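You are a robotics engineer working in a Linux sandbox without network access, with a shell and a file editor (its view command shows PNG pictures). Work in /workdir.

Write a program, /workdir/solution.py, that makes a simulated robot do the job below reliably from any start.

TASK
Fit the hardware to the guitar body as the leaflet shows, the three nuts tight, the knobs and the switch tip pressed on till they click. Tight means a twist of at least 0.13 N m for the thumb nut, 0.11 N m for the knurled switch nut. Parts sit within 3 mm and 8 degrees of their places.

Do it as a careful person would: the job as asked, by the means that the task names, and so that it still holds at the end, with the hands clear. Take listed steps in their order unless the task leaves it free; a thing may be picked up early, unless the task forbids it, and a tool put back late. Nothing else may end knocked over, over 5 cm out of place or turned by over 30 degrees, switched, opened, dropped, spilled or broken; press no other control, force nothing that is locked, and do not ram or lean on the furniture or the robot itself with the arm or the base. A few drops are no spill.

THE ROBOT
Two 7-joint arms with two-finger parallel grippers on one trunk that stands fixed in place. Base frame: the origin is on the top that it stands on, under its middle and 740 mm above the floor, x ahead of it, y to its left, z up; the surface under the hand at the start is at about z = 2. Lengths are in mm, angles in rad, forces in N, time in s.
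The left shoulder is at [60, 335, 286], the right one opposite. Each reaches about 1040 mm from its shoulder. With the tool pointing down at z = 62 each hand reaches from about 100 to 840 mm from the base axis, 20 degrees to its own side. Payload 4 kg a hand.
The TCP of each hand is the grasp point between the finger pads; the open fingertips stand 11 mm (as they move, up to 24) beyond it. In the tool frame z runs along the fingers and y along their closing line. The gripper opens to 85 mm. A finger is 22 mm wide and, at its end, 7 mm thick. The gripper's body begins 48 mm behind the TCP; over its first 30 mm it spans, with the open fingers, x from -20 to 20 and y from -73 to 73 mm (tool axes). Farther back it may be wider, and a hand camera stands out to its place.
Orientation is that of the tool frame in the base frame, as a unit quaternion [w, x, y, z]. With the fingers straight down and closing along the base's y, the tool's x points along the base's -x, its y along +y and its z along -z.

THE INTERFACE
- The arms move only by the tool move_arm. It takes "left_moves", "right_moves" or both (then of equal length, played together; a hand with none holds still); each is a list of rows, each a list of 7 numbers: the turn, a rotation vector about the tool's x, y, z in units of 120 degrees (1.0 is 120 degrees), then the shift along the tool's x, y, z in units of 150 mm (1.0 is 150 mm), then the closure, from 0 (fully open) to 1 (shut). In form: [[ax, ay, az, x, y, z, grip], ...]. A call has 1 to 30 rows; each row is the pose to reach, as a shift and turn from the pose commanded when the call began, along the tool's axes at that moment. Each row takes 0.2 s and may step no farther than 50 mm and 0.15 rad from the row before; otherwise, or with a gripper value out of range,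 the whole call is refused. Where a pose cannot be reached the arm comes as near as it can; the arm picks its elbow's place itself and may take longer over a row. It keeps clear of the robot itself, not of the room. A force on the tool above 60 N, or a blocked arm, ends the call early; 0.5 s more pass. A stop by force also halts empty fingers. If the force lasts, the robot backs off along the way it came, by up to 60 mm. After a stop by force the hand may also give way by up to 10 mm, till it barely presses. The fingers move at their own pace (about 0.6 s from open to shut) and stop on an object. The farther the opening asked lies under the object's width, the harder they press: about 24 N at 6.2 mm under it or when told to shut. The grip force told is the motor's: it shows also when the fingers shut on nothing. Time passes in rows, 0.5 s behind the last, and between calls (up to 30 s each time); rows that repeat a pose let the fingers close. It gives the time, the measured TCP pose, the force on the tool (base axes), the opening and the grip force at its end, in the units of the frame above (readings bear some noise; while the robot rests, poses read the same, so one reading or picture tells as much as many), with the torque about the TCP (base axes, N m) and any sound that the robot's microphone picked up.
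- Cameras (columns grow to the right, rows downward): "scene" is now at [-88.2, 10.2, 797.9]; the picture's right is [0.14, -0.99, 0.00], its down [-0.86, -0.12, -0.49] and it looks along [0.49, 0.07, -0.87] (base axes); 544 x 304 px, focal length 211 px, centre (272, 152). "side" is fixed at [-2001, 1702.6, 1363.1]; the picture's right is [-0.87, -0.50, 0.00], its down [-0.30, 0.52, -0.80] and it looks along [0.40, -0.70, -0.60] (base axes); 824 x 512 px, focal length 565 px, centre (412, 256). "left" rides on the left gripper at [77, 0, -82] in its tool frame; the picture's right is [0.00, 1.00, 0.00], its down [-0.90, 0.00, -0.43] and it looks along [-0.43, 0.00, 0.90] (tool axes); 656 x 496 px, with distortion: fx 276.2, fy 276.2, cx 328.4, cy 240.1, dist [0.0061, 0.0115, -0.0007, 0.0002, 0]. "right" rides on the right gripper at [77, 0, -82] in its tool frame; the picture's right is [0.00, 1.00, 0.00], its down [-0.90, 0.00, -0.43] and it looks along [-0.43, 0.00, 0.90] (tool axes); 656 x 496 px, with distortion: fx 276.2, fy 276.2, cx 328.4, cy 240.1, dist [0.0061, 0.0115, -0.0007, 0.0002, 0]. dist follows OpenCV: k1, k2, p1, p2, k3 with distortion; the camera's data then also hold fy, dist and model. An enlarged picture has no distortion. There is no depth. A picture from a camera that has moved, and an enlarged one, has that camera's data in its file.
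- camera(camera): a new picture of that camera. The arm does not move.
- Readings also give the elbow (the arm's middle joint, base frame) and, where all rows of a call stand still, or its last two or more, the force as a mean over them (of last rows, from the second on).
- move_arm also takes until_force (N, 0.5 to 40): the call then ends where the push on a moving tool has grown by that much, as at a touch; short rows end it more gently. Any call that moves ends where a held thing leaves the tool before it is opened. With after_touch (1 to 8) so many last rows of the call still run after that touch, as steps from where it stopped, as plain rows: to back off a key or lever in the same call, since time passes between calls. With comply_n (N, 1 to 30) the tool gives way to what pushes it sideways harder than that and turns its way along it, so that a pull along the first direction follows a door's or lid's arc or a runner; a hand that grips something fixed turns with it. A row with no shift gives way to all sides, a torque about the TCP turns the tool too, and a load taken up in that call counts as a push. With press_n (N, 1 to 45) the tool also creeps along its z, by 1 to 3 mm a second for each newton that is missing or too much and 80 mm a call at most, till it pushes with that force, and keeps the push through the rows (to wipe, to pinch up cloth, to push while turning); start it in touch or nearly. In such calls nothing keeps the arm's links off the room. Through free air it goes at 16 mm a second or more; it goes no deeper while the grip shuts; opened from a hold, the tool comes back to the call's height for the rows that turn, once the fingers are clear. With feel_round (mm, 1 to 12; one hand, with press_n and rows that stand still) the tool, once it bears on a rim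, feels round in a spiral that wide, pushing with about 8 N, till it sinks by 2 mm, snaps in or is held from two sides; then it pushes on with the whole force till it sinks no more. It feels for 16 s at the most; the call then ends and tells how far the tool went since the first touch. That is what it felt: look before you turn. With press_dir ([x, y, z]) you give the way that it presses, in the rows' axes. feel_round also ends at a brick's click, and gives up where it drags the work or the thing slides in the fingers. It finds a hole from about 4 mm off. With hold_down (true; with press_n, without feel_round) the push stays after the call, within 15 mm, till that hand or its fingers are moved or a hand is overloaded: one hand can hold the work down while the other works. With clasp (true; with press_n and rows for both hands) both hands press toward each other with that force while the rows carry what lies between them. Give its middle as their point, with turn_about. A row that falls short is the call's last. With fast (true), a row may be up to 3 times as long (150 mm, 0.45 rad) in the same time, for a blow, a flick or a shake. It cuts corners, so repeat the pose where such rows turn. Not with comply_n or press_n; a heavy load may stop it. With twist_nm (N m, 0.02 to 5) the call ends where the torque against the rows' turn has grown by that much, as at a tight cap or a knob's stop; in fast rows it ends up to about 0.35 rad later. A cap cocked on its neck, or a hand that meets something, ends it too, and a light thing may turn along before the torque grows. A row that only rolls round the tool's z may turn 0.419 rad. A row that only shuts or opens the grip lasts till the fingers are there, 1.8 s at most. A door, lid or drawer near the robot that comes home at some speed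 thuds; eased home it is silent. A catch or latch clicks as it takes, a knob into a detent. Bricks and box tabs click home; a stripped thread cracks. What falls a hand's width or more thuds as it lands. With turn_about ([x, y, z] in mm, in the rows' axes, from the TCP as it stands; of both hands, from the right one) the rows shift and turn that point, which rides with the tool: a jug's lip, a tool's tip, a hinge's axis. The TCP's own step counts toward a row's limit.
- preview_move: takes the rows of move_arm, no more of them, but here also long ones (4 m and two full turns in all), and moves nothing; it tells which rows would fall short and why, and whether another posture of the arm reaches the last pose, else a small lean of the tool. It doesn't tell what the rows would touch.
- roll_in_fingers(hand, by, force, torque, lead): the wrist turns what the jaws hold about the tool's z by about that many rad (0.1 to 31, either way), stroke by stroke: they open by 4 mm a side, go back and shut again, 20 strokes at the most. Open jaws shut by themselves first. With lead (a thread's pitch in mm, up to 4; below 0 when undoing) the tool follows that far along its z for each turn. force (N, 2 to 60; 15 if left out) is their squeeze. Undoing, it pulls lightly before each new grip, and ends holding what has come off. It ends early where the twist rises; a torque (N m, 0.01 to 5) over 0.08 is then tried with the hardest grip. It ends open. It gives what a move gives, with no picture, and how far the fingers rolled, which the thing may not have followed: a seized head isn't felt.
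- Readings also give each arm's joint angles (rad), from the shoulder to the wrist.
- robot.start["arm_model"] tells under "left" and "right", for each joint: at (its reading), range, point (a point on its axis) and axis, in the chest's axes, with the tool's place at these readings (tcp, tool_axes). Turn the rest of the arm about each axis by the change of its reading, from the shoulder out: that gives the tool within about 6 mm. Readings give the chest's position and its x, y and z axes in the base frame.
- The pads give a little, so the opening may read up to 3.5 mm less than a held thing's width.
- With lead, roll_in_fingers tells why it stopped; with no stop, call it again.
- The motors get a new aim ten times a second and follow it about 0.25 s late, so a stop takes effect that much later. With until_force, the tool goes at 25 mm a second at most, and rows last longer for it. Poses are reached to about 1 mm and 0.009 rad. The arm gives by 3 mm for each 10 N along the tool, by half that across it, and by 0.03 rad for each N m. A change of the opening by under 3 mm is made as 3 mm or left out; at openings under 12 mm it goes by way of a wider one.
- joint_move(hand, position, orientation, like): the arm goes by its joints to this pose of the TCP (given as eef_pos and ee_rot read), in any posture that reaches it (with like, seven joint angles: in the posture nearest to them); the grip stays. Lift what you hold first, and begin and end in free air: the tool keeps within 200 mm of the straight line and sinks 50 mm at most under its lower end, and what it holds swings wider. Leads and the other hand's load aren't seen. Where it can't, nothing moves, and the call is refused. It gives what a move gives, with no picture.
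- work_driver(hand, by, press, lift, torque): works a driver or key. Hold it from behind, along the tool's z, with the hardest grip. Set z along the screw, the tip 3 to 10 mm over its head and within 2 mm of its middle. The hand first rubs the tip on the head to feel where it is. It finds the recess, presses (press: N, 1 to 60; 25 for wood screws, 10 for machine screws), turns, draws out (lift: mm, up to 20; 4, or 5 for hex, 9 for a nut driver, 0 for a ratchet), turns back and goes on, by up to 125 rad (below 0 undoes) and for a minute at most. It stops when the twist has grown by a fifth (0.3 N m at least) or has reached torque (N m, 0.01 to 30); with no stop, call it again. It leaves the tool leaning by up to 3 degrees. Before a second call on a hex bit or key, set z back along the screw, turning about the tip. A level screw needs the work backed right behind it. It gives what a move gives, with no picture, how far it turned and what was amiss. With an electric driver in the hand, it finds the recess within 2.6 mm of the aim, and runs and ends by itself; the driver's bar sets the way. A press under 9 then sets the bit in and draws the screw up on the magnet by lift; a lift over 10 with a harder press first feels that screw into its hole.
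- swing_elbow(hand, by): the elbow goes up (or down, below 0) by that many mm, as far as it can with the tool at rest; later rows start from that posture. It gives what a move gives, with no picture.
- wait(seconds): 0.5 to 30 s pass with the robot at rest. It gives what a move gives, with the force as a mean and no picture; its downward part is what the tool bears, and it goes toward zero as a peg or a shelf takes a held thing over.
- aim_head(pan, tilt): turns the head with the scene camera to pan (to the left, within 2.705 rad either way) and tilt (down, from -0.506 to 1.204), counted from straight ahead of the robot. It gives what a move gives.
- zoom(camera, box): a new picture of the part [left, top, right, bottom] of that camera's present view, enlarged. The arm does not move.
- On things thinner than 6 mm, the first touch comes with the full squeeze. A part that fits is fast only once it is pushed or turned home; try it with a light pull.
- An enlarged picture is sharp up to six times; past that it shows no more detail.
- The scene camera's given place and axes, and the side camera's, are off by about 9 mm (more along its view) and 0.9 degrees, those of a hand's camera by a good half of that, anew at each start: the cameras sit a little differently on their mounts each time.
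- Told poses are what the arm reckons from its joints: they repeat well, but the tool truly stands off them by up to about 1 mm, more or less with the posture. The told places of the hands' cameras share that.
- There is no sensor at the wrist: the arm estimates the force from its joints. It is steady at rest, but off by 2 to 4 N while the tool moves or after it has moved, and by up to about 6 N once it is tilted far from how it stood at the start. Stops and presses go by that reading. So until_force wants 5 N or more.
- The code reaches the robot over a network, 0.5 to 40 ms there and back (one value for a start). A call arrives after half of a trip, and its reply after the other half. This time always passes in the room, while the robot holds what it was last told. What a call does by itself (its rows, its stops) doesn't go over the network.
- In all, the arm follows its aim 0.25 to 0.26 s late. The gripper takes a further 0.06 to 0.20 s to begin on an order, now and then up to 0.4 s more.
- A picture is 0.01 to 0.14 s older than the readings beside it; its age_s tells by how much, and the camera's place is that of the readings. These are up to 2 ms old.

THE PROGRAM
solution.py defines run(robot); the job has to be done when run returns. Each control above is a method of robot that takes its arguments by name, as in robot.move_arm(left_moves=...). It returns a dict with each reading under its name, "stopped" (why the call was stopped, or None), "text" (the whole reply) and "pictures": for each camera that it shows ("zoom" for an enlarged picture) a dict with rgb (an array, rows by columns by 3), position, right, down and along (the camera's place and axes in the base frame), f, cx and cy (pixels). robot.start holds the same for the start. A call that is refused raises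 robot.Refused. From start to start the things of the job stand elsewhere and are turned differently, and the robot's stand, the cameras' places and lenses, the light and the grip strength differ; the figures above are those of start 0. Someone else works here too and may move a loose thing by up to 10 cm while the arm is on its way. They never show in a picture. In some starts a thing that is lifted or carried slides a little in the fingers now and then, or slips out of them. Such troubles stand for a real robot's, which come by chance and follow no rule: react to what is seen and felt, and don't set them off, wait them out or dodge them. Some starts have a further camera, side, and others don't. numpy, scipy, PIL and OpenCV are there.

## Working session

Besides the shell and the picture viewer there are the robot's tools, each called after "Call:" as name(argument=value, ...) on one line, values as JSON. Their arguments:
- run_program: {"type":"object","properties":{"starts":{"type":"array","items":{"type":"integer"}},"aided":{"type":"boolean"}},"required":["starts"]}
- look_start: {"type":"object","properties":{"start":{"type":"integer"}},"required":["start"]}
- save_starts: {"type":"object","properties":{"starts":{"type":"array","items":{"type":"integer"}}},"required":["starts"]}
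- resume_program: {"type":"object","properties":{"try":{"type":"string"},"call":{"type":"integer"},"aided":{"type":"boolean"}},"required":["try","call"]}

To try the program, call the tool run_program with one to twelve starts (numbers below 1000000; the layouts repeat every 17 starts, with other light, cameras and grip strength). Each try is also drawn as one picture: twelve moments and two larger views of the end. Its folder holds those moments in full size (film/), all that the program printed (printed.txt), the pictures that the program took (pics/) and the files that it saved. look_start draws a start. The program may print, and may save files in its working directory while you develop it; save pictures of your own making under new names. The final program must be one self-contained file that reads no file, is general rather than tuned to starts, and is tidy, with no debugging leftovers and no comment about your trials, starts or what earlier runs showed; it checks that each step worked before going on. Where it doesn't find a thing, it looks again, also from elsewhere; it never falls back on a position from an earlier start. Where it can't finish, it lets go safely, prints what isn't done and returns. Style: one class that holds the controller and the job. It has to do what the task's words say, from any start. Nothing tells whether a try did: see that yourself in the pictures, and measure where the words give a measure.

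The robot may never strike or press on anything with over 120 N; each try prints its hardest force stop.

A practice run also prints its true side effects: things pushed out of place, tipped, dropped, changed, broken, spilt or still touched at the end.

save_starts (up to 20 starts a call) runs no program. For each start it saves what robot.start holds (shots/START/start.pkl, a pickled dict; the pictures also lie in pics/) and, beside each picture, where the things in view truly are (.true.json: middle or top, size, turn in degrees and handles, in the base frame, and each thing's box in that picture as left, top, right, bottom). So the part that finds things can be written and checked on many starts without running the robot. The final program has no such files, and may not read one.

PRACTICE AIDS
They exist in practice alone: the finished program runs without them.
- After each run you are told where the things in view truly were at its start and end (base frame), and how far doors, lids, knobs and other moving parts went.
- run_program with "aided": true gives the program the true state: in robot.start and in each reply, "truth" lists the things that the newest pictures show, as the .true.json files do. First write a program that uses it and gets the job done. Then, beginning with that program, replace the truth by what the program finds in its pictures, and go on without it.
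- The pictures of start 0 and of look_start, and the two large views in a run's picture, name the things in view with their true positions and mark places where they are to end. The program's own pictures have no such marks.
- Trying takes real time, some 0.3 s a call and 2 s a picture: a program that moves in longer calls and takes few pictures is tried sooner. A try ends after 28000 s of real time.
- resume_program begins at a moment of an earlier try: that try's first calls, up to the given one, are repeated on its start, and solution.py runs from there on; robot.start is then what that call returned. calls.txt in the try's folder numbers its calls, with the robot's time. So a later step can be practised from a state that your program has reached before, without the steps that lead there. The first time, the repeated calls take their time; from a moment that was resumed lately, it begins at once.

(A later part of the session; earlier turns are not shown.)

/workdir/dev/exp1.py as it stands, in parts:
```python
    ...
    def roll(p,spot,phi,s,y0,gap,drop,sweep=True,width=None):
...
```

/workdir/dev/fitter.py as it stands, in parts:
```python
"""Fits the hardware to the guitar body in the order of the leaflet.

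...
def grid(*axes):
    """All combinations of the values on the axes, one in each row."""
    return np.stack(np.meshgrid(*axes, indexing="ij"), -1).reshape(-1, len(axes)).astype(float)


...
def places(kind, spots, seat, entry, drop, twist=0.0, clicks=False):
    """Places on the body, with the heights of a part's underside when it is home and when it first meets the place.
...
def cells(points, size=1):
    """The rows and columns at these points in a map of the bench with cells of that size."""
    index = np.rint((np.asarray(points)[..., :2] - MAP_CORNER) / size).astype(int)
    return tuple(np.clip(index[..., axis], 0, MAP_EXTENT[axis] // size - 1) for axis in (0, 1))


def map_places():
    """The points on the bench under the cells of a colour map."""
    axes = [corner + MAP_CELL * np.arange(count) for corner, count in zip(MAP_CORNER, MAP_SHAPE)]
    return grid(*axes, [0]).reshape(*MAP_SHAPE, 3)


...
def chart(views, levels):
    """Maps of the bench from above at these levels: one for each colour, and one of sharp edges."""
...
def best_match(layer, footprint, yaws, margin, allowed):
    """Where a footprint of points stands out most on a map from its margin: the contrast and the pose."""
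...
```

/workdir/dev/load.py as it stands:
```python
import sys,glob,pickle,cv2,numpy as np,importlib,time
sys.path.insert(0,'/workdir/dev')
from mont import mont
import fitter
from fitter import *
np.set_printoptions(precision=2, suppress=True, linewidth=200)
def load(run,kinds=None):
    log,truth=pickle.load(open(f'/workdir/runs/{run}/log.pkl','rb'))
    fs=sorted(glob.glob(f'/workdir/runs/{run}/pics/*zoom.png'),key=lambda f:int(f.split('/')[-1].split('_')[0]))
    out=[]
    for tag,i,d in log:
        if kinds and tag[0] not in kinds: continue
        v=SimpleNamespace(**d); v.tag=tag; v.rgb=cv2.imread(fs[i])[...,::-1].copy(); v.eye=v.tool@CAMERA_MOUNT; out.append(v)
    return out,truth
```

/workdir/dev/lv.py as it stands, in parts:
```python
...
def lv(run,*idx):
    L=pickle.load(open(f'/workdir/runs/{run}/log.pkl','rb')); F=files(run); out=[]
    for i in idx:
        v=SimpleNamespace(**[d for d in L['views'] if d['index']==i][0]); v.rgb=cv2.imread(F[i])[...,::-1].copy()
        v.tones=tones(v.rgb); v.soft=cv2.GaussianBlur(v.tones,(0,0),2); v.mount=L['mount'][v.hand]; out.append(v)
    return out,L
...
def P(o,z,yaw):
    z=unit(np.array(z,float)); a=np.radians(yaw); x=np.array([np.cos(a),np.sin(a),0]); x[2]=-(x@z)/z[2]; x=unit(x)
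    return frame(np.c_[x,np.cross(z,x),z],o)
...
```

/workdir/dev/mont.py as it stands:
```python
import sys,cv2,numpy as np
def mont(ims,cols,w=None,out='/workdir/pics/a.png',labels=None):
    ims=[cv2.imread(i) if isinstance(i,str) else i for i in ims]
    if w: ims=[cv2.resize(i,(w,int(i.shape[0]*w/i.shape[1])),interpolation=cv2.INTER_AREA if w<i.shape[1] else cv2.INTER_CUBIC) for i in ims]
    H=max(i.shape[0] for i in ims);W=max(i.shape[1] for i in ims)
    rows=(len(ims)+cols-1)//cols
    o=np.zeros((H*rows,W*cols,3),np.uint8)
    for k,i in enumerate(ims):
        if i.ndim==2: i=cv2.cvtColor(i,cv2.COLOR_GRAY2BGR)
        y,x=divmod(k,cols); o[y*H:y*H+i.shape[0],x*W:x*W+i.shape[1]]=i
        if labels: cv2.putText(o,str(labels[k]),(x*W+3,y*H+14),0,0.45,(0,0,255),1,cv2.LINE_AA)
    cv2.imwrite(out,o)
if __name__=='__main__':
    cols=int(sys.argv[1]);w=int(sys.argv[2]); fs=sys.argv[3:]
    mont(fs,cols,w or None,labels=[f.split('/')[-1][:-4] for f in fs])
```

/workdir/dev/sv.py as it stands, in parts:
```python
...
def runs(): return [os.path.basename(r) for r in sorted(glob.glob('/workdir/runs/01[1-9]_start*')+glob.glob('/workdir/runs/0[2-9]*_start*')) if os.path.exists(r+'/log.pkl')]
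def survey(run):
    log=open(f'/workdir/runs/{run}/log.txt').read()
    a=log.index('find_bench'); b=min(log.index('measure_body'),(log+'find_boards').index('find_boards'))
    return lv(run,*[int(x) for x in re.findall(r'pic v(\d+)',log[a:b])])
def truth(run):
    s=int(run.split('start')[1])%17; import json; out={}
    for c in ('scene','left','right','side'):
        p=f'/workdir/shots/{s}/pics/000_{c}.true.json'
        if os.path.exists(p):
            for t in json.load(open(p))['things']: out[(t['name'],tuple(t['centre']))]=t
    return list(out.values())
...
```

```bash
cd /workdir/dev; sed -n 22,62p ../runs/023_start390/log.txt | cut -c1-260; sed -n 139,184p ../runs/023_start390/log.txt | cut -c1-330; cat pv.py lv.py
```

```text
find_bench [] #23 t47.6 cpu6
 unwind [left 1.25] = None
 unwind [right -1.25] = None
 pic v8 right at [ 298. -623.  427.] tilt17 aimerr [ 1.11 -0.99  0.28] q[-0.5  0.2  0.2  1.3  0.2  1.8 -2.4]
 pic v9 right at [ 343. -835.  315.] tilt24 aimerr [-1.27 -0.01  0.43] q[-1.5  0.6 -0.4  1.1 -0.2  1.3  1.5]
 pic v10 right at [ 518. -501.  439.] tilt17 aimerr [ 0.01  0.04 -2.07] q[-0.3  0.5 -0.2  0.9  0.4  1.9 -0.1]
 pic v11 right at [ 316. -551.  424.] tilt19 aimerr [0.85 0.71 0.72] q[-1.3  0.2 -0.5  1.3 -0.2  1.8  2.6]
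 unwind [right -1.25] = None
 pic v12 left at [ 352. -246.  333.] tilt9 aimerr [-0.8  -0.16 -0.27] q[ 0.9  0.8 -0.7  0.6  0.5  1.6 -0.2]
 unwind [left 1.25] = None
 pic v13 right at [ 510. -347.  365.] tilt17 aimerr [-1.31  0.7  -0.3 ] q[-0.3  0.7 -0.8  0.9  0.4  2.   2.2]
 pic v14 right at [ 457. -114.  452.] tilt24 aimerr [-0.52 -0.28 -0.43] q[ 0.2  0.2 -0.7  1.3  0.5  1.5  0.6]
 pic v15 right at [378. -27. 392.] tilt17 aimerr [ 0.37 -0.13  1.  ] q[ 0.2  0.5 -0.7  1.1  0.   1.7  0.2]
 pic v16 right at [281.  22. 280.] tilt17 aimerr [-0.43  0.34 -0.71] q[ 0.7  0.4 -0.1  1.5 -0.2  1.4 -2.5]
 pic v17 right at [447. -13. 353.] tilt26 aimerr [ 0.32 -0.44 -0.18] q[-0.1  0.3 -1.   1.6  0.3  0.9  1.9]
 unwind [right -1.25] = None
 pic v18 left at [388. 161. 406.] tilt19 aimerr [-0.46  0.02  0.99] q[ 0.3  0.2 -0.6  1.4  0.4  1.7 -1.5]
 unwind [left 1.25] = None
 pic v19 right at [209. 107. 300.] tilt17 aimerr [-0.09 -0.01 -0.1 ] q[ 0.7  0.2 -0.6  1.7  0.2  0.9 -1.4]
 find_boards [arr(650, 1400) arr(650, 1400)] #84 t205.8 cpu33
  pic v20 right at [405. 159. 239.] tilt17 aimerr [-0.31  0.18  0.03] q[ 0.6  0.6 -0.6  1.4  0.3  1.  -1.1]
  pic v21 right at [245. 144. 233.] tilt17 aimerr [-0.03 -0.69  0.24] q[ 0.8  0.4 -0.6  1.7  0.4  0.8 -1.3]
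  support board_edges 545/762=0.72
  support board_edges 545/762=0.71
  support board_edges 545/762=0.71
  support board_edges 544/762=0.71
  pic v22 right at [ 401. -536.  247.] tilt8 aimerr [0.76 0.67 0.05] q[-0.9  0.4 -0.5  1.6  0.2  1.3  0.7]
  pic v23 right at [ 262. -564.  238.] tilt19 aimerr [-0.35  0.58  1.09] q[-1.5  0.3 -0.5  1.8 -0.   1.3  1.6]
  support board_edges 454/736=0.62
  support board_edges 455/736=0.62
  support board_edges 454/736=0.62
  support board_edges 454/736=0.62
  = [v20 v21 v22 v23]
 measure_body [<[ 364. -178.   45.] z[0. 0. 1.] yaw-88.00> [v8 v9 v10 v11 v12 v13 v14 v15 v16 v17 v18 v19]] #97 t243.4 cpu39
  pic v24 right at [304. -96. 137.] tilt0 aimerr [ 1.72 -0.68  0.23] q[ 0.3  0.4 -0.6  2.1  0.3  0.7 -0.4]
  pic v25 right at [ 316. -184.  140.] tilt0 aimerr [-0.46  0.63  0.09] q[ 0.1  0.3 -0.5  2.2  0.2  0.7 -0.4]
  pic v26 right at [ 295. -231.  150.] tilt9 aimerr [ 0.4  -0.14 -0.41] q[-0.1  0.3 -0.6  2.2  0.1  0.9 -0.2]
  pic v27 right at [ 308. -310.  152.] tilt9 aimerr [-0.33 -0.02  0.54] q[-0.2  0.2 -0.4  2.2  0.1  0.9 -0.3]
  support body_edges.< 535/693=0.77
   body <[ 365.39 -175.93   45.17] z[ 0. -0.  1.] yaw-89.89> boards [<[375.71 135.26  -0.  ] z[-0.  0.  1.] yaw-0.07> <[ 375.71 -514.43   -0.  ] z[-0.  0.  1.] yaw-0.09>] leaflet <[ 790. -210.    0.] z[0. 0. 1.] yaw-2.00>
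 take_stock [[v8 v9 v10 v11 v12 v13 v14 v15 v16 v17 v18 v19 v20] 8] #110 t259.9 cpu42
  examine [[74. 80.  0.] bridge post 16.] #185 t423.7 cpu122
   pic v51 right at [  3. 145. 101.] tilt8 aimerr [ 0.12 -1.6  -1.02] q[ 1.7  0.7 -0.   1.5  0.   1.  -1.7]
   pic v52 right at [ 41. 124. 134.] tilt19 aimerr [ 0.13 -0.22  0.52] q[ 1.5  0.5  0.1  1.9 -0.5  0.7 -2.4]
   find_pose [[v51 v52] bridge post [74.   80.   14.75] [0 17.5] 16.] = {kind=bridge post pose=<[81.22 76.29 -0.76] z[-0.  0.  1.] yaw0.00> merit=43.557 share=0.667}
   = {kind=bridge post pose=<[81.22 76.29 -0.76] z[-0.  0.  1.] yaw123.75> merit=43.557 share=0.667}
    examined TRUE [81.0, 77.0, 16.0] yaw-23.0 T0 z[0.0, 32.0] est [81.17 76.36 15.24] bridge post 0.67 z[-0.  0.  1.]
  examine [[ 744. -386.    0.] bridge post 16.] #192 t439.1 cpu124
   #194 move_arm right [] -> t447.2 [608.7, -164.6, 130.2] F[-8.7, -1.2, 7.6] M[0.32, -0.4, 0.17] w83.2 STOP=stopped in row 26 (right hand): the arm was blocked (hand on something outside); the commanded  {}
   !! the hand met something on its way
  !! the hand met something on its way
 !! the hand met something on its way
find_bench [] #195 t448.2 cpu125
 pic v53 right at [ 223. -714.  319.] tilt0 aimerr [-0.52 -0.69 -0.34] q[-0.9  0.3  0.3  1.5 -0.1  1.4  0.9]
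 pic v54 right at [ 441. -687.  329.] tilt0 aimerr [0.17 0.69 0.91] q[-0.6  0.5  0.2  1.1 -0.1  1.5  0.5]
 pic v55 right at [ 440. -488.  328.] tilt0 aimerr [-0.12 -0.69 -0.43] q[-0.3  0.2  0.2  1.5 -0.   1.4  0.1]
 pic v56 right at [ 245. -567.  300.] tilt24 aimerr [ 0.27 -0.03 -0.65] q[-1.   0.3  0.1  1.7 -0.2  1.6  2.2]
 pic v57 right at [ 317. -312.  290.] tilt31 aimerr [-0.22  0.31  0.63] q[-0.4  0.3 -0.3  1.7 -0.1  1.6  2.2]
 pic v58 right at [ 535. -319.  305.] tilt19 aimerr [-0.01  0.47 -0.34] q[-0.3  0.6 -0.2  1.2 -0.2  1.6  1.8]
 pic v59 right at [ 511. -174.  328.] tilt0 aimerr [-0.21 -0.08  0.14] q[ 0.2  0.4 -0.2  1.3  0.1  1.5  1.3]
 pic v60 right at [ 311. -118.  304.] tilt19 aimerr [0.04 0.01 0.46] q[ 0.2  0.3 -0.4  1.6 -0.1  1.5  1.5]
 pic v61 right at [297.  66. 307.] tilt17 aimerr [ 0.13 -0.22 -0.81] q[ 0.6  0.5 -0.4  1.3 -0.1  1.5  1.1]
 pic v62 right at [544.  52. 320.] tilt17 aimerr [0.07 0.18 1.15] q[ 0.5  0.5 -0.3  1.1  0.1  1.2  1. ]
 pic v63 right at [462. 250. 302.] tilt26 aimerr [ 0.11  0.43 -0.87] q[ 0.9  0.7 -0.1  1.   0.1  1.   0. ]
 pic v64 right at [208. 253. 317.] tilt8 aimerr [ 0.25 -0.06 -0.11] q[ 1.3  0.6 -0.1  1.   0.1  1.4 -0.3]
 find_boards [arr(650, 1400) arr(650, 1400)] #234 t501.7 cpu143
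  pic v65 right at [443.  53. 229.] tilt8 aimerr [0.51 0.39 0.49] q[ 0.7  0.5 -0.1  1.4 -0.   1.1  0.3]
  pic v66 right at [256.  94. 235.] tilt8 aimerr [-0.19 -0.4   0.45] q[ 1.   0.4 -0.1  1.7  0.   1.  -0.1]
  support board_edges 585/811=0.72
  support board_edges 584/811=0.72
  support board_edges 585/811=0.72
  support board_edges 584/811=0.72
  pic v67 right at [ 447. -603.  229.] tilt8 aimerr [0.31 0.07 0.1 ] q[-0.6  0.5  0.1  1.5 -0.2  1.2  1.8]
  pic v68 right at [ 300. -531.  226.] tilt19 aimerr [-0.61  0.26 -0.09] q[-0.9  0.3  0.   1.9 -0.2  1.3  2.4]
  support board_edges 459/848=0.54
  support board_edges 543/847=0.64
  support board_edges 543/847=0.64
  support board_edges 543/847=0.64
  = [v65 v66 v67 v68]
 measure_body [<[ 364. -168.   45.] z[0. 0. 1.] yaw-88.00> [v53 v54 v55 v56 v57 v58 v59 v60 v61 v62 v63 v64]] #249 t541.8 cpu149
  pic v69 right at [ 354. -124.  131.] tilt9 aimerr [ 0.67 -0.71 -1.  ] q[ 0.4  0.3 -0.2  2.2  0.1  0.5  0.7]
  pic v70 right at [ 363. -207.  133.] tilt8 aimerr [-0.23  0.32  0.09] q[ 0.2  0.2 -0.1  2.3 -0.   0.5  0.7]
  pic v71 right at [ 321. -286.  145.] tilt8 aimerr [-0.22 -0.08  0.22] q[ 0.   0.3 -0.2  2.2  0.1  0.8  1.2]
  pic v72 right at [ 316. -335.  134.] tilt17 aimerr [-0.26 -0.72  0.63] q[-0.3  0.3 -0.   2.3 -0.4  0.8  1.3]
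  support body_edges.< 467/636=0.73
   body <[ 365.21 -175.63   45.07] z[ 0. -0.  1.] yaw-89.99> boards [<[375.43 135.42  -0.  ] z[-0. -0.  1.] yaw0.01> <[ 375.5  -513.94   -0.  ] z[-0.  0.  1.] yaw0.02>] leaflet <[ 552. -328.    0.] z[0. 0. 1.] yaw-1.00>
 take_stock [[v53 v54 v55 v56 v57 v58 v59 v60 v61 v62 v63 v64 v65] 8] #262 t558.7 cpu151
import sys,glob
sys.path.insert(0,'/workdir/dev')
from mont import mont
def files(run): return sorted(glob.glob(f'/workdir/runs/{run}/pics/*zoom.png'),key=lambda f:int(f.split('/')[-1].split('_')[0]))
if __name__=='__main__':
    cols,w=int(sys.argv[1]),int(sys.argv[2]); ims=[];lab=[]
    for a in sys.argv[3:]:
        if 'start' in a: run=a; F=files(run)
        else: ims.append(F[int(a)]); lab.append(run[9:]+' v'+a)
    mont(ims,cols,w,labels=lab)
from load import *
from pv import files
def lv(run,*idx):
    L=pickle.load(open(f'/workdir/runs/{run}/log.pkl','rb')); F=files(run); out=[]
    for i in idx:
        v=SimpleNamespace(**[d for d in L['views'] if d['index']==i][0]); v.rgb=cv2.imread(F[i])[...,::-1].copy()
        v.tones=tones(v.rgb); v.soft=cv2.GaussianBlur(v.tones,(0,0),2); v.mount=L['mount'][v.hand]; out.append(v)
    return out,L
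def draw(v,pose,edges,col=(0,0,255),im=None):
    im=v.rgb[...,::-1].copy() if im is None else im
    for u in trace(v,pose,edges)[1]: cv2.circle(im,tuple((u*16).astype(int)),14,col,-1,cv2.LINE_AA,4)
    return im
def P(o,z,yaw):
    z=unit(np.array(z,float)); a=np.radians(yaw); x=np.array([np.cos(a),np.sin(a),0]); x[2]=-(x@z)/z[2]; x=unit(x)
    return frame(np.c_[x,np.cross(z,x),z],o)
KN={k.name:k for k in KINDS}
```

```bash
cd /workdir/dev; export OMP_NUM_THREADS=1 OPENBLAS_NUM_THREADS=1; python3 pv.py 4 400 023_start390 8 9 10 11 12 13 14 15 16 17 18 19; cat > t7.py <<'E'
from lv import *
run=sys.argv[1]; idx=list(range(int(sys.argv[2]),int(sys.argv[2])+12))
V,L=lv(run,*idx)
m=chart(V,16.0)
ys=L['body'][1,3]
def crop(a):
    r0,c0=cells(np.array([0,ys-700,0]),2); r1,c1=cells(np.array([900,ys+700,0]),2)
    return cv2.resize((255*np.clip(a[r0:r1,c0:c1][::-1,::-1].astype(float),0,1)).astype(np.uint8),None,fx=1,fy=1)
ims=[crop(m[k]) for k in ('paper','pale','gold','dark','brown','sharp')]
for im,k in zip(ims,('paper','pale','gold','dark','brown','sharp')): cv2.putText(im,k,(5,20),0,0.7,255,2)
cv2.imwrite('/workdir/pics/b.png',np.vstack([np.hstack(ims[i:i+2]) for i in (0,2,4)]))
E
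python3 t7.py 023_start390 8
```

```text
(no output)
```

View /workdir/pics/a.png

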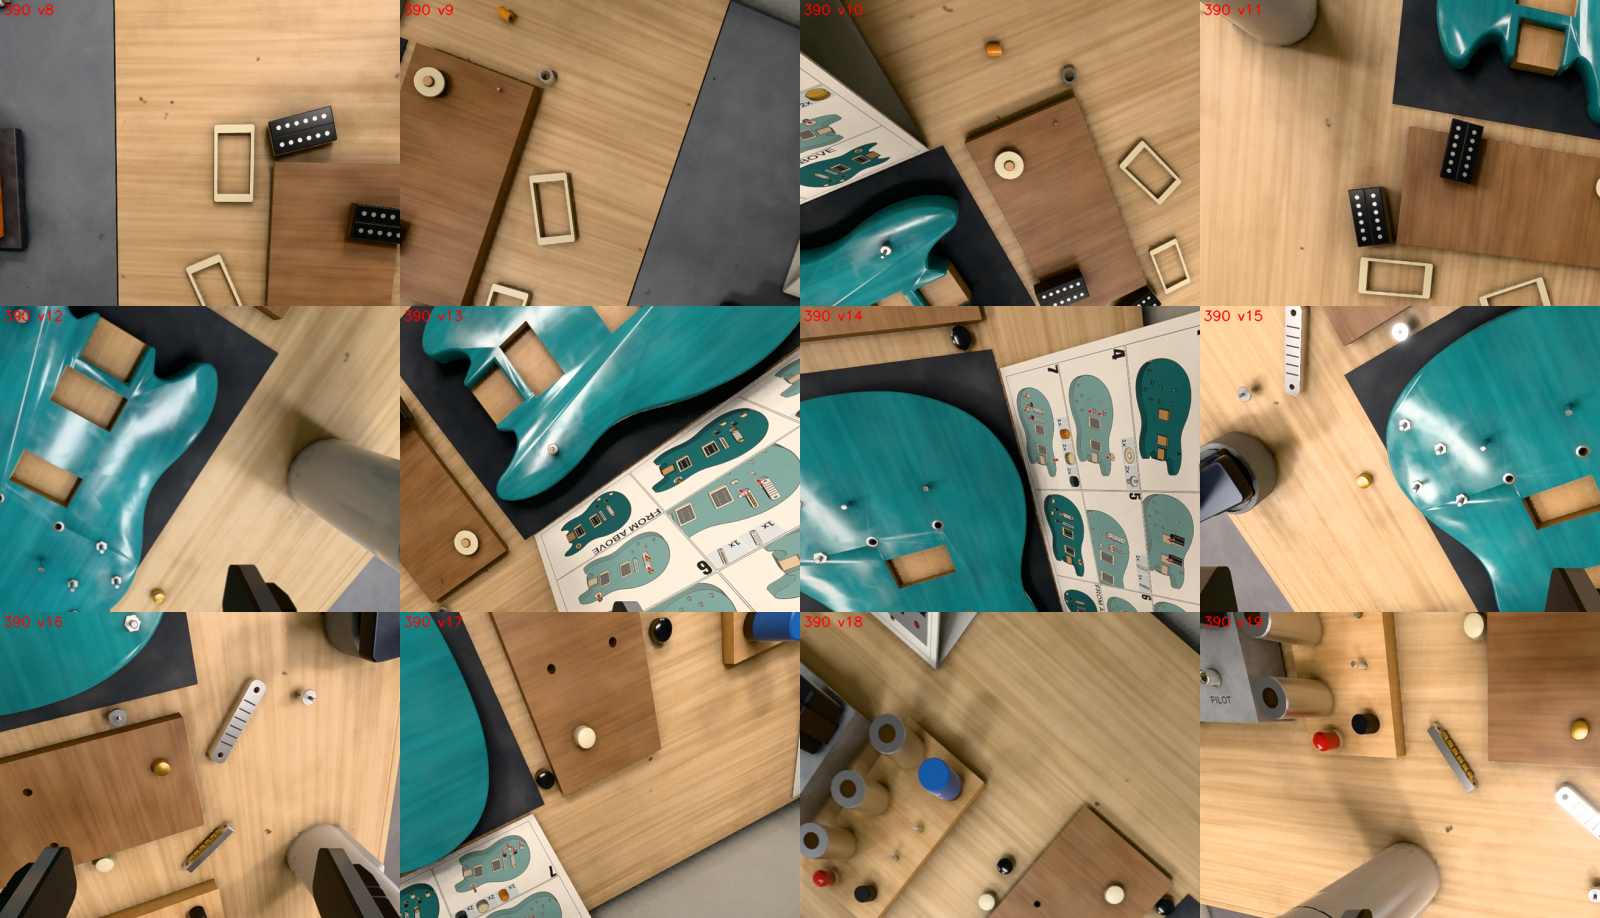

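View /workdir/pics/b.png

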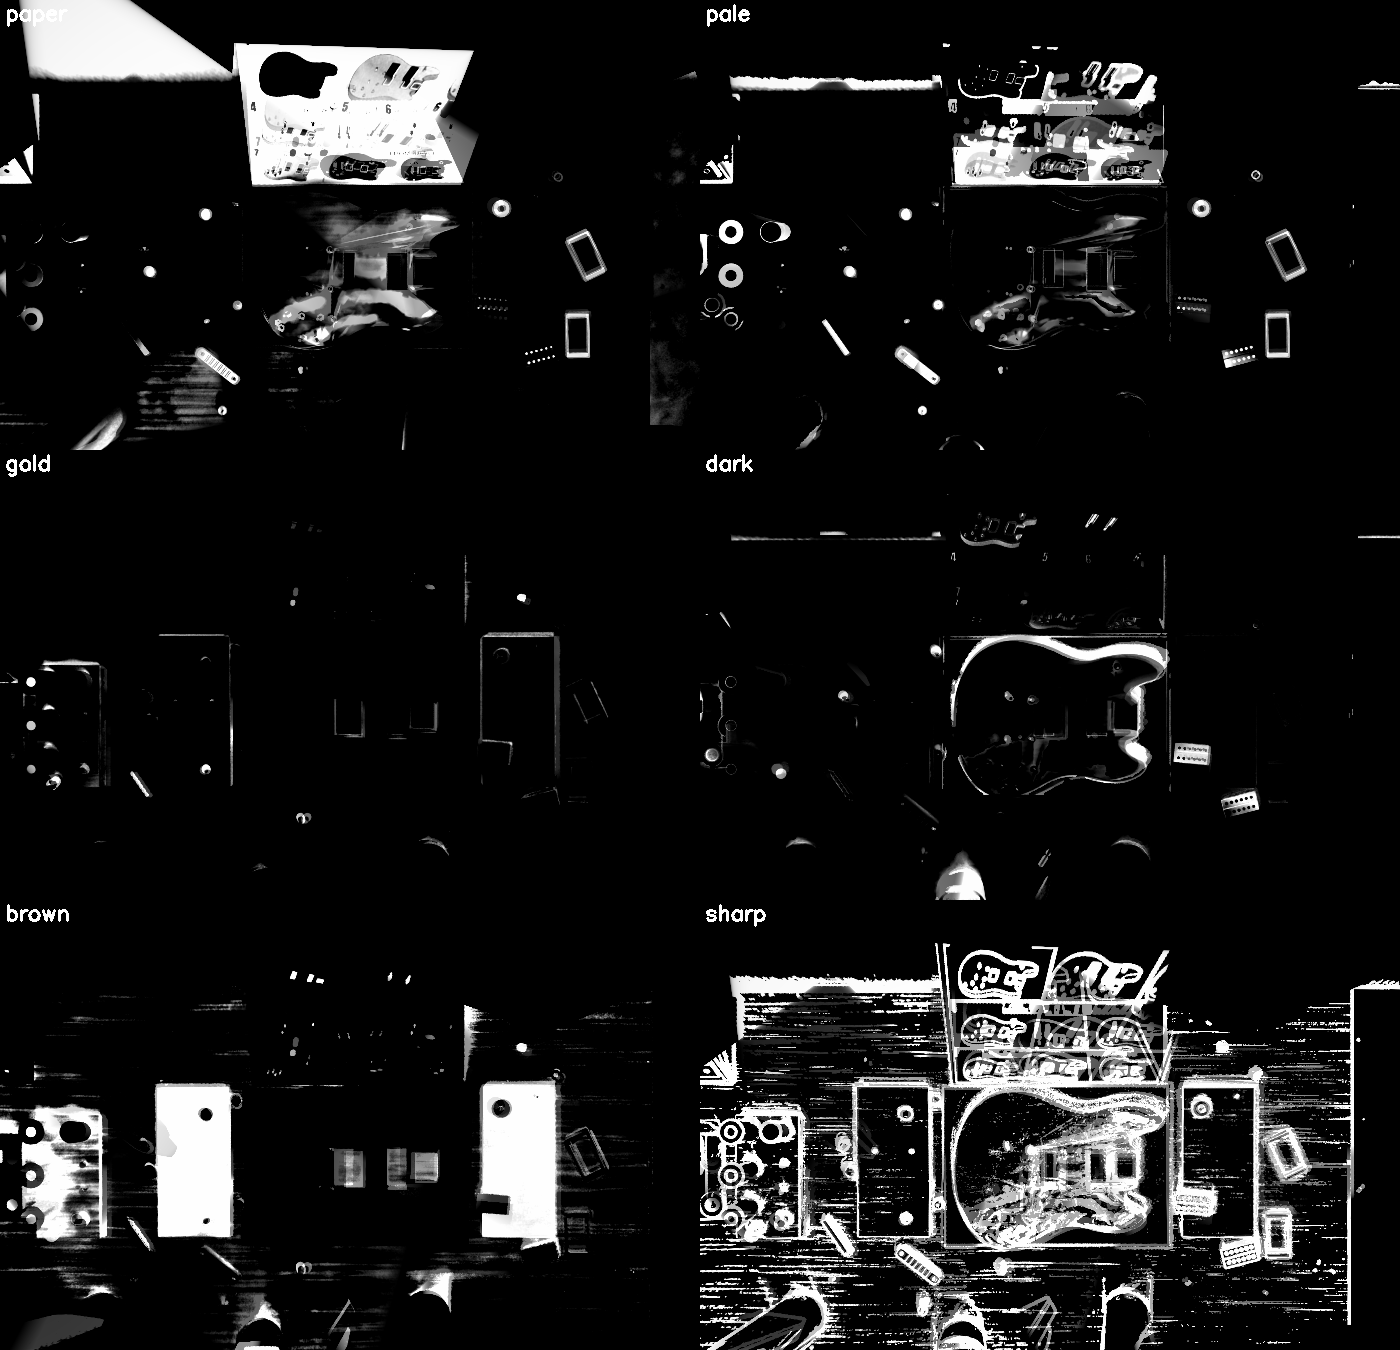

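```bash
cd /workdir/dev; export OMP_NUM_THREADS=1 OPENBLAS_NUM_THREADS=1; cat > t8.py <<'E'
from sv import *
from multiprocessing import Pool
def surveys(run):
    log=open(f'/workdir/runs/{run}/log.txt').read(); out=[]
    for m in re.finditer(r'find_bench \[',log):
        rest=log[m.end():]; b=min((rest+'measure_body').index('measure_body'),(rest+'find_boards').index('find_boards'))
        out.append([int(x) for x in re.findall(r'pic v(\d+)',rest[:b])])
    return [o for o in out if len(o)>8]
def job(run):
    out=[]
    try:
        for idx in surveys(run)[:2]:
            V,L=lv(run,*idx); m=chart(V,16.0); t=[t for t in truth(run) if t['name']=='guitar leaflet']; b=[t for t in truth(run) if t['name']=='guitar body']
            out.append((run,t[0]['centre'] if t else None,t[0]['yaw'] if t else None,b[0]['centre'],(m['paper']*255).astype(np.uint8),m['seen']))
    except Exception as e: print(run,e)
    return out
if __name__=='__main__':
    R=[r for r in runs() if not r.startswith(('017','018','019','020','021'))]
    with Pool(2) as P: res=sum(P.map(job,R),[])
    pickle.dump(res,open('paper.pkl','wb'))
    for r in res: print(r[:4])
E
time python3 t8.py
```

```text
('012_start0', None, None, [365.0, 7.0, 37.0])
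('012_start0', None, None, [365.0, 7.0, 37.0])
('012_start7', None, None, [365.0, 7.0, 37.0])
('012_start7', None, None, [365.0, 7.0, 37.0])
('014_start1', None, None, [329.0, 201.0, 37.0])
('014_start1', None, None, [329.0, 201.0, 37.0])
('014_start10', None, None, [357.0, -90.0, 37.0])
('014_start2', None, None, [364.0, 7.0, 37.0])
('014_start3', None, None, [364.0, 107.0, 37.0])
('014_start3', None, None, [364.0, 107.0, 37.0])
('014_start4', None, None, [350.0, 51.0, 37.0])
('014_start5', [634.0, 62.0, 133.0], -91.0, [337.0, 51.0, 37.0])
('014_start5', [634.0, 62.0, 133.0], -91.0, [337.0, 51.0, 37.0])
('014_start6', None, None, [347.0, 104.0, 37.0])
('014_start8', None, None, [283.0, -10.0, 37.0])
('014_start8', None, None, [283.0, -10.0, 37.0])
('015_start340', None, None, [365.0, 7.0, 37.0])
('015_start342', None, None, [364.0, 7.0, 37.0])
('015_start343', None, None, [364.0, 107.0, 37.0])
('015_start345', [634.0, 62.0, 133.0], -91.0, [337.0, 51.0, 37.0])
('015_start346', None, None, [347.0, 104.0, 37.0])
('015_start347', None, None, [365.0, 7.0, 37.0])
('015_start352', [635.0, 12.0, 133.0], -89.0, [365.0, 7.0, 37.0])
('015_start354', None, None, [220.0, -594.0, 37.0])
('015_start356', None, None, [365.0, -193.0, 37.0])
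('016_start357', None, None, [365.0, 7.0, 37.0])
('016_start358', None, None, [329.0, 201.0, 37.0])
('016_start360', None, None, [364.0, 107.0, 37.0])
('016_start362', [634.0, 62.0, 133.0], -91.0, [337.0, 51.0, 37.0])
('016_start364', None, None, [365.0, 7.0, 37.0])
('016_start365', None, None, [283.0, -10.0, 37.0])
('016_start365', None, None, [283.0, -10.0, 37.0])
('016_start369', [635.0, 12.0, 133.0], -89.0, [365.0, 7.0, 37.0])
('016_start371', None, None, [220.0, -594.0, 37.0])
('016_start371', None, None, [220.0, -594.0, 37.0])
('023_start374', None, None, [365.0, 7.0, 37.0])
('023_start378', None, None, [350.0, 51.0, 37.0])
('023_start379', [634.0, 62.0, 133.0], -91.0, [337.0, 51.0, 37.0])
('023_start382', None, None, [283.0, -10.0, 37.0])
('023_start388', None, None, [220.0, -594.0, 37.0])
('023_start390', None, None, [365.0, -193.0, 37.0])
('023_start390', None, None, [365.0, -193.0, 37.0])
real	1m13.480s
user	2m11.492s
sys	0m4.353s
```

```bash
cd /workdir/dev; export OMP_NUM_THREADS=1 OPENBLAS_NUM_THREADS=1; cat > t9.py <<'E'
from load import *
res=pickle.load(open('paper.pkl','rb')); places=map_places()
foot=grid(np.arange(0,14,2),np.arange(-210,211,2),[0])
tiles=[]
for run,lc,ly,b,paper,seen in res:
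    paper=paper.astype(np.float32)/255
    near=np.linalg.norm(places[...,:2]-b[:2],axis=2)<480
    c0,p0=best_match(paper,foot,np.radians(np.arange(-10,11)),14,near)
    # one-sided: paper behind, none in front
    sm=cv2.blur(paper,(1,5)); step=np.clip(np.roll(sm,-3,0)-np.roll(sm,3,0),0,1)
    front=np.clip(paper-np.roll(cv2.blur(paper,(1,7)),11,0),0,1)
    c1,p1=best_match(front,foot,np.radians(np.arange(-10,11)),14,near)
    y=lambda p: np.degrees(np.arctan2(p[1,0],p[0,0])).round()
    print(run,int(run.split('start')[1])%17,lc,f"old {c0:.2f} {p0[:2,3]} {y(p0)}  new {c1:.2f} {p1[:2,3]} {y(p1)}")
E
python3 t9.py
```

```text
012_start0 0 None old 0.52 [536.  10.] 0.0  new 0.65 [538.  10.] 0.0
012_start0 0 None old 0.59 [ 756. -222.] -2.0  new 0.67 [538.  10.] 0.0
012_start7 7 None old 0.62 [534.  10.] 0.0  new 0.78 [536.  10.] -1.0
012_start7 7 None old 0.50 [536.  10.] 0.0  new 0.62 [538.  10.] 0.0
014_start1 1 None old 0.62 [536. 232.] 0.0  new 0.76 [538. 232.] 0.0
014_start1 1 None old 0.53 [542. 232.] 0.0  new 0.69 [542. 232.] 0.0
014_start10 10 None old 0.47 [538. -90.] -1.0  new 0.60 [540. -90.] -1.0
014_start2 2 None old 0.50 [536. -10.] 1.0  new 0.63 [538. -10.] 0.0
014_start3 3 None old 0.58 [538. 124.] -1.0  new 0.73 [540. 124.] -1.0
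014_start3 3 None old 0.57 [540. 124.] 0.0  new 0.71 [540. 124.] 0.0
014_start4 4 None old 0.58 [536.  62.] 0.0  new 0.74 [536.  60.] 0.0
014_start5 5 [634.0, 62.0, 133.0] old 0.61 [536.  64.] -1.0  new 0.74 [536.  62.] -1.0
014_start5 5 [634.0, 62.0, 133.0] old 0.57 [538.  64.] -1.0  new 0.72 [538.  64.] -1.0
014_start6 6 None old 0.58 [536. 110.] 0.0  new 0.73 [536. 110.] 0.0
014_start8 8 None old 0.56 [536.  10.] -1.0  new 0.71 [536.  10.] -1.0
014_start8 8 None old 0.65 [534.  10.] 0.0  new 0.78 [534.  10.] 0.0
015_start340 0 None old 0.56 [536.   8.] 0.0  new 0.69 [536.   8.] 0.0
015_start342 2 None old 0.54 [538. -12.] 0.0  new 0.68 [538. -12.] 0.0
015_start343 3 None old 0.64 [540. 126.] 0.0  new 0.79 [540. 126.] 0.0
015_start345 5 [634.0, 62.0, 133.0] old 0.57 [540.  64.] -1.0  new 0.72 [540.  64.] -1.0
015_start346 6 None old 0.62 [536. 112.] 0.0  new 0.76 [536. 112.] 0.0
015_start347 7 None old 0.63 [536.  10.] -1.0  new 0.79 [536.  10.] -1.0
015_start352 12 [635.0, 12.0, 133.0] old 0.43 [540.  12.] 0.0  new 0.55 [542.  12.] 0.0
015_start354 14 None old 0.55 [ 540. -588.] 0.0  new 0.71 [ 540. -588.] 0.0
015_start356 16 None old 0.46 [ 532. -192.] -1.0  new 0.60 [ 532. -192.] -1.0
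016_start357 0 None old 0.50 [536.  12.] -1.0  new 0.63 [538.  10.] -1.0
016_start358 1 None old 0.60 [538. 232.] 0.0  new 0.75 [538. 232.] -1.0
016_start360 3 None old 0.53 [540. 122.] -1.0  new 0.66 [542. 122.] -1.0
016_start362 5 [634.0, 62.0, 133.0] old 0.63 [534.  66.] -1.0  new 0.79 [534.  66.] -1.0
016_start364 7 None old 0.44 [538.  10.] -1.0  new 0.59 [538.  12.] -2.0
016_start365 8 None old 0.58 [536.  10.] 0.0  new 0.72 [538.  10.] 0.0
016_start365 8 None old 0.52 [538.  10.] 0.0  new 0.67 [538.  10.] 0.0
016_start369 12 [635.0, 12.0, 133.0] old 0.49 [540.  12.] 0.0  new 0.61 [540.  12.] 0.0
016_start371 14 None old 0.47 [ 538. -586.] 0.0  new 0.60 [ 538. -586.] 0.0
016_start371 14 None old 0.60 [ 538. -586.] 0.0  new 0.75 [ 538. -586.] 0.0
023_start374 0 None old 0.47 [538.  12.] -1.0  new 0.62 [538.  12.] -1.0
023_start378 4 None old 0.65 [536.  60.] 0.0  new 0.80 [536.  60.] 0.0
023_start379 5 [634.0, 62.0, 133.0] old 0.56 [536.  64.] -1.0  new 0.70 [536.  64.] -2.0
023_start382 8 None old 0.48 [538.  10.] -1.0  new 0.64 [540.  10.] -1.0
023_start388 14 None old 0.48 [ 538. -588.] 1.0  new 0.63 [  50. -966.] -1.0
023_start390 16 None old 0.57 [ 790. -210.] -2.0  new 0.61 [ 532. -192.] 0.0
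023_start390 16 None old 0.58 [ 552. -328.] -1.0  new 0.74 [ 554. -328.] -1.0
```

```bash
cd /workdir/dev; export OMP_NUM_THREADS=1 OPENBLAS_NUM_THREADS=1; python3 - <<'E'
from load import *
res=pickle.load(open('paper.pkl','rb'))
ims=[]
for r in res[-3:]+[res[1]]:
    ys=r[3][1]; r0,c0=cells(np.array([0,ys-700,0]),2); r1,c1=cells(np.array([900,ys+700,0]),2)
    ims.append(np.where(r[5],r[4],60)[r0:r1,c0:c1][::-1,::-1].astype(np.uint8))
cv2.imwrite('/workdir/pics/b.png',np.vstack([np.hstack(ims[:2]),np.hstack(ims[2:])]))
E
python3 pv.py 4 400 023_start390 55 57 58 59 60 61 62 63
```

```text
(no output)
```

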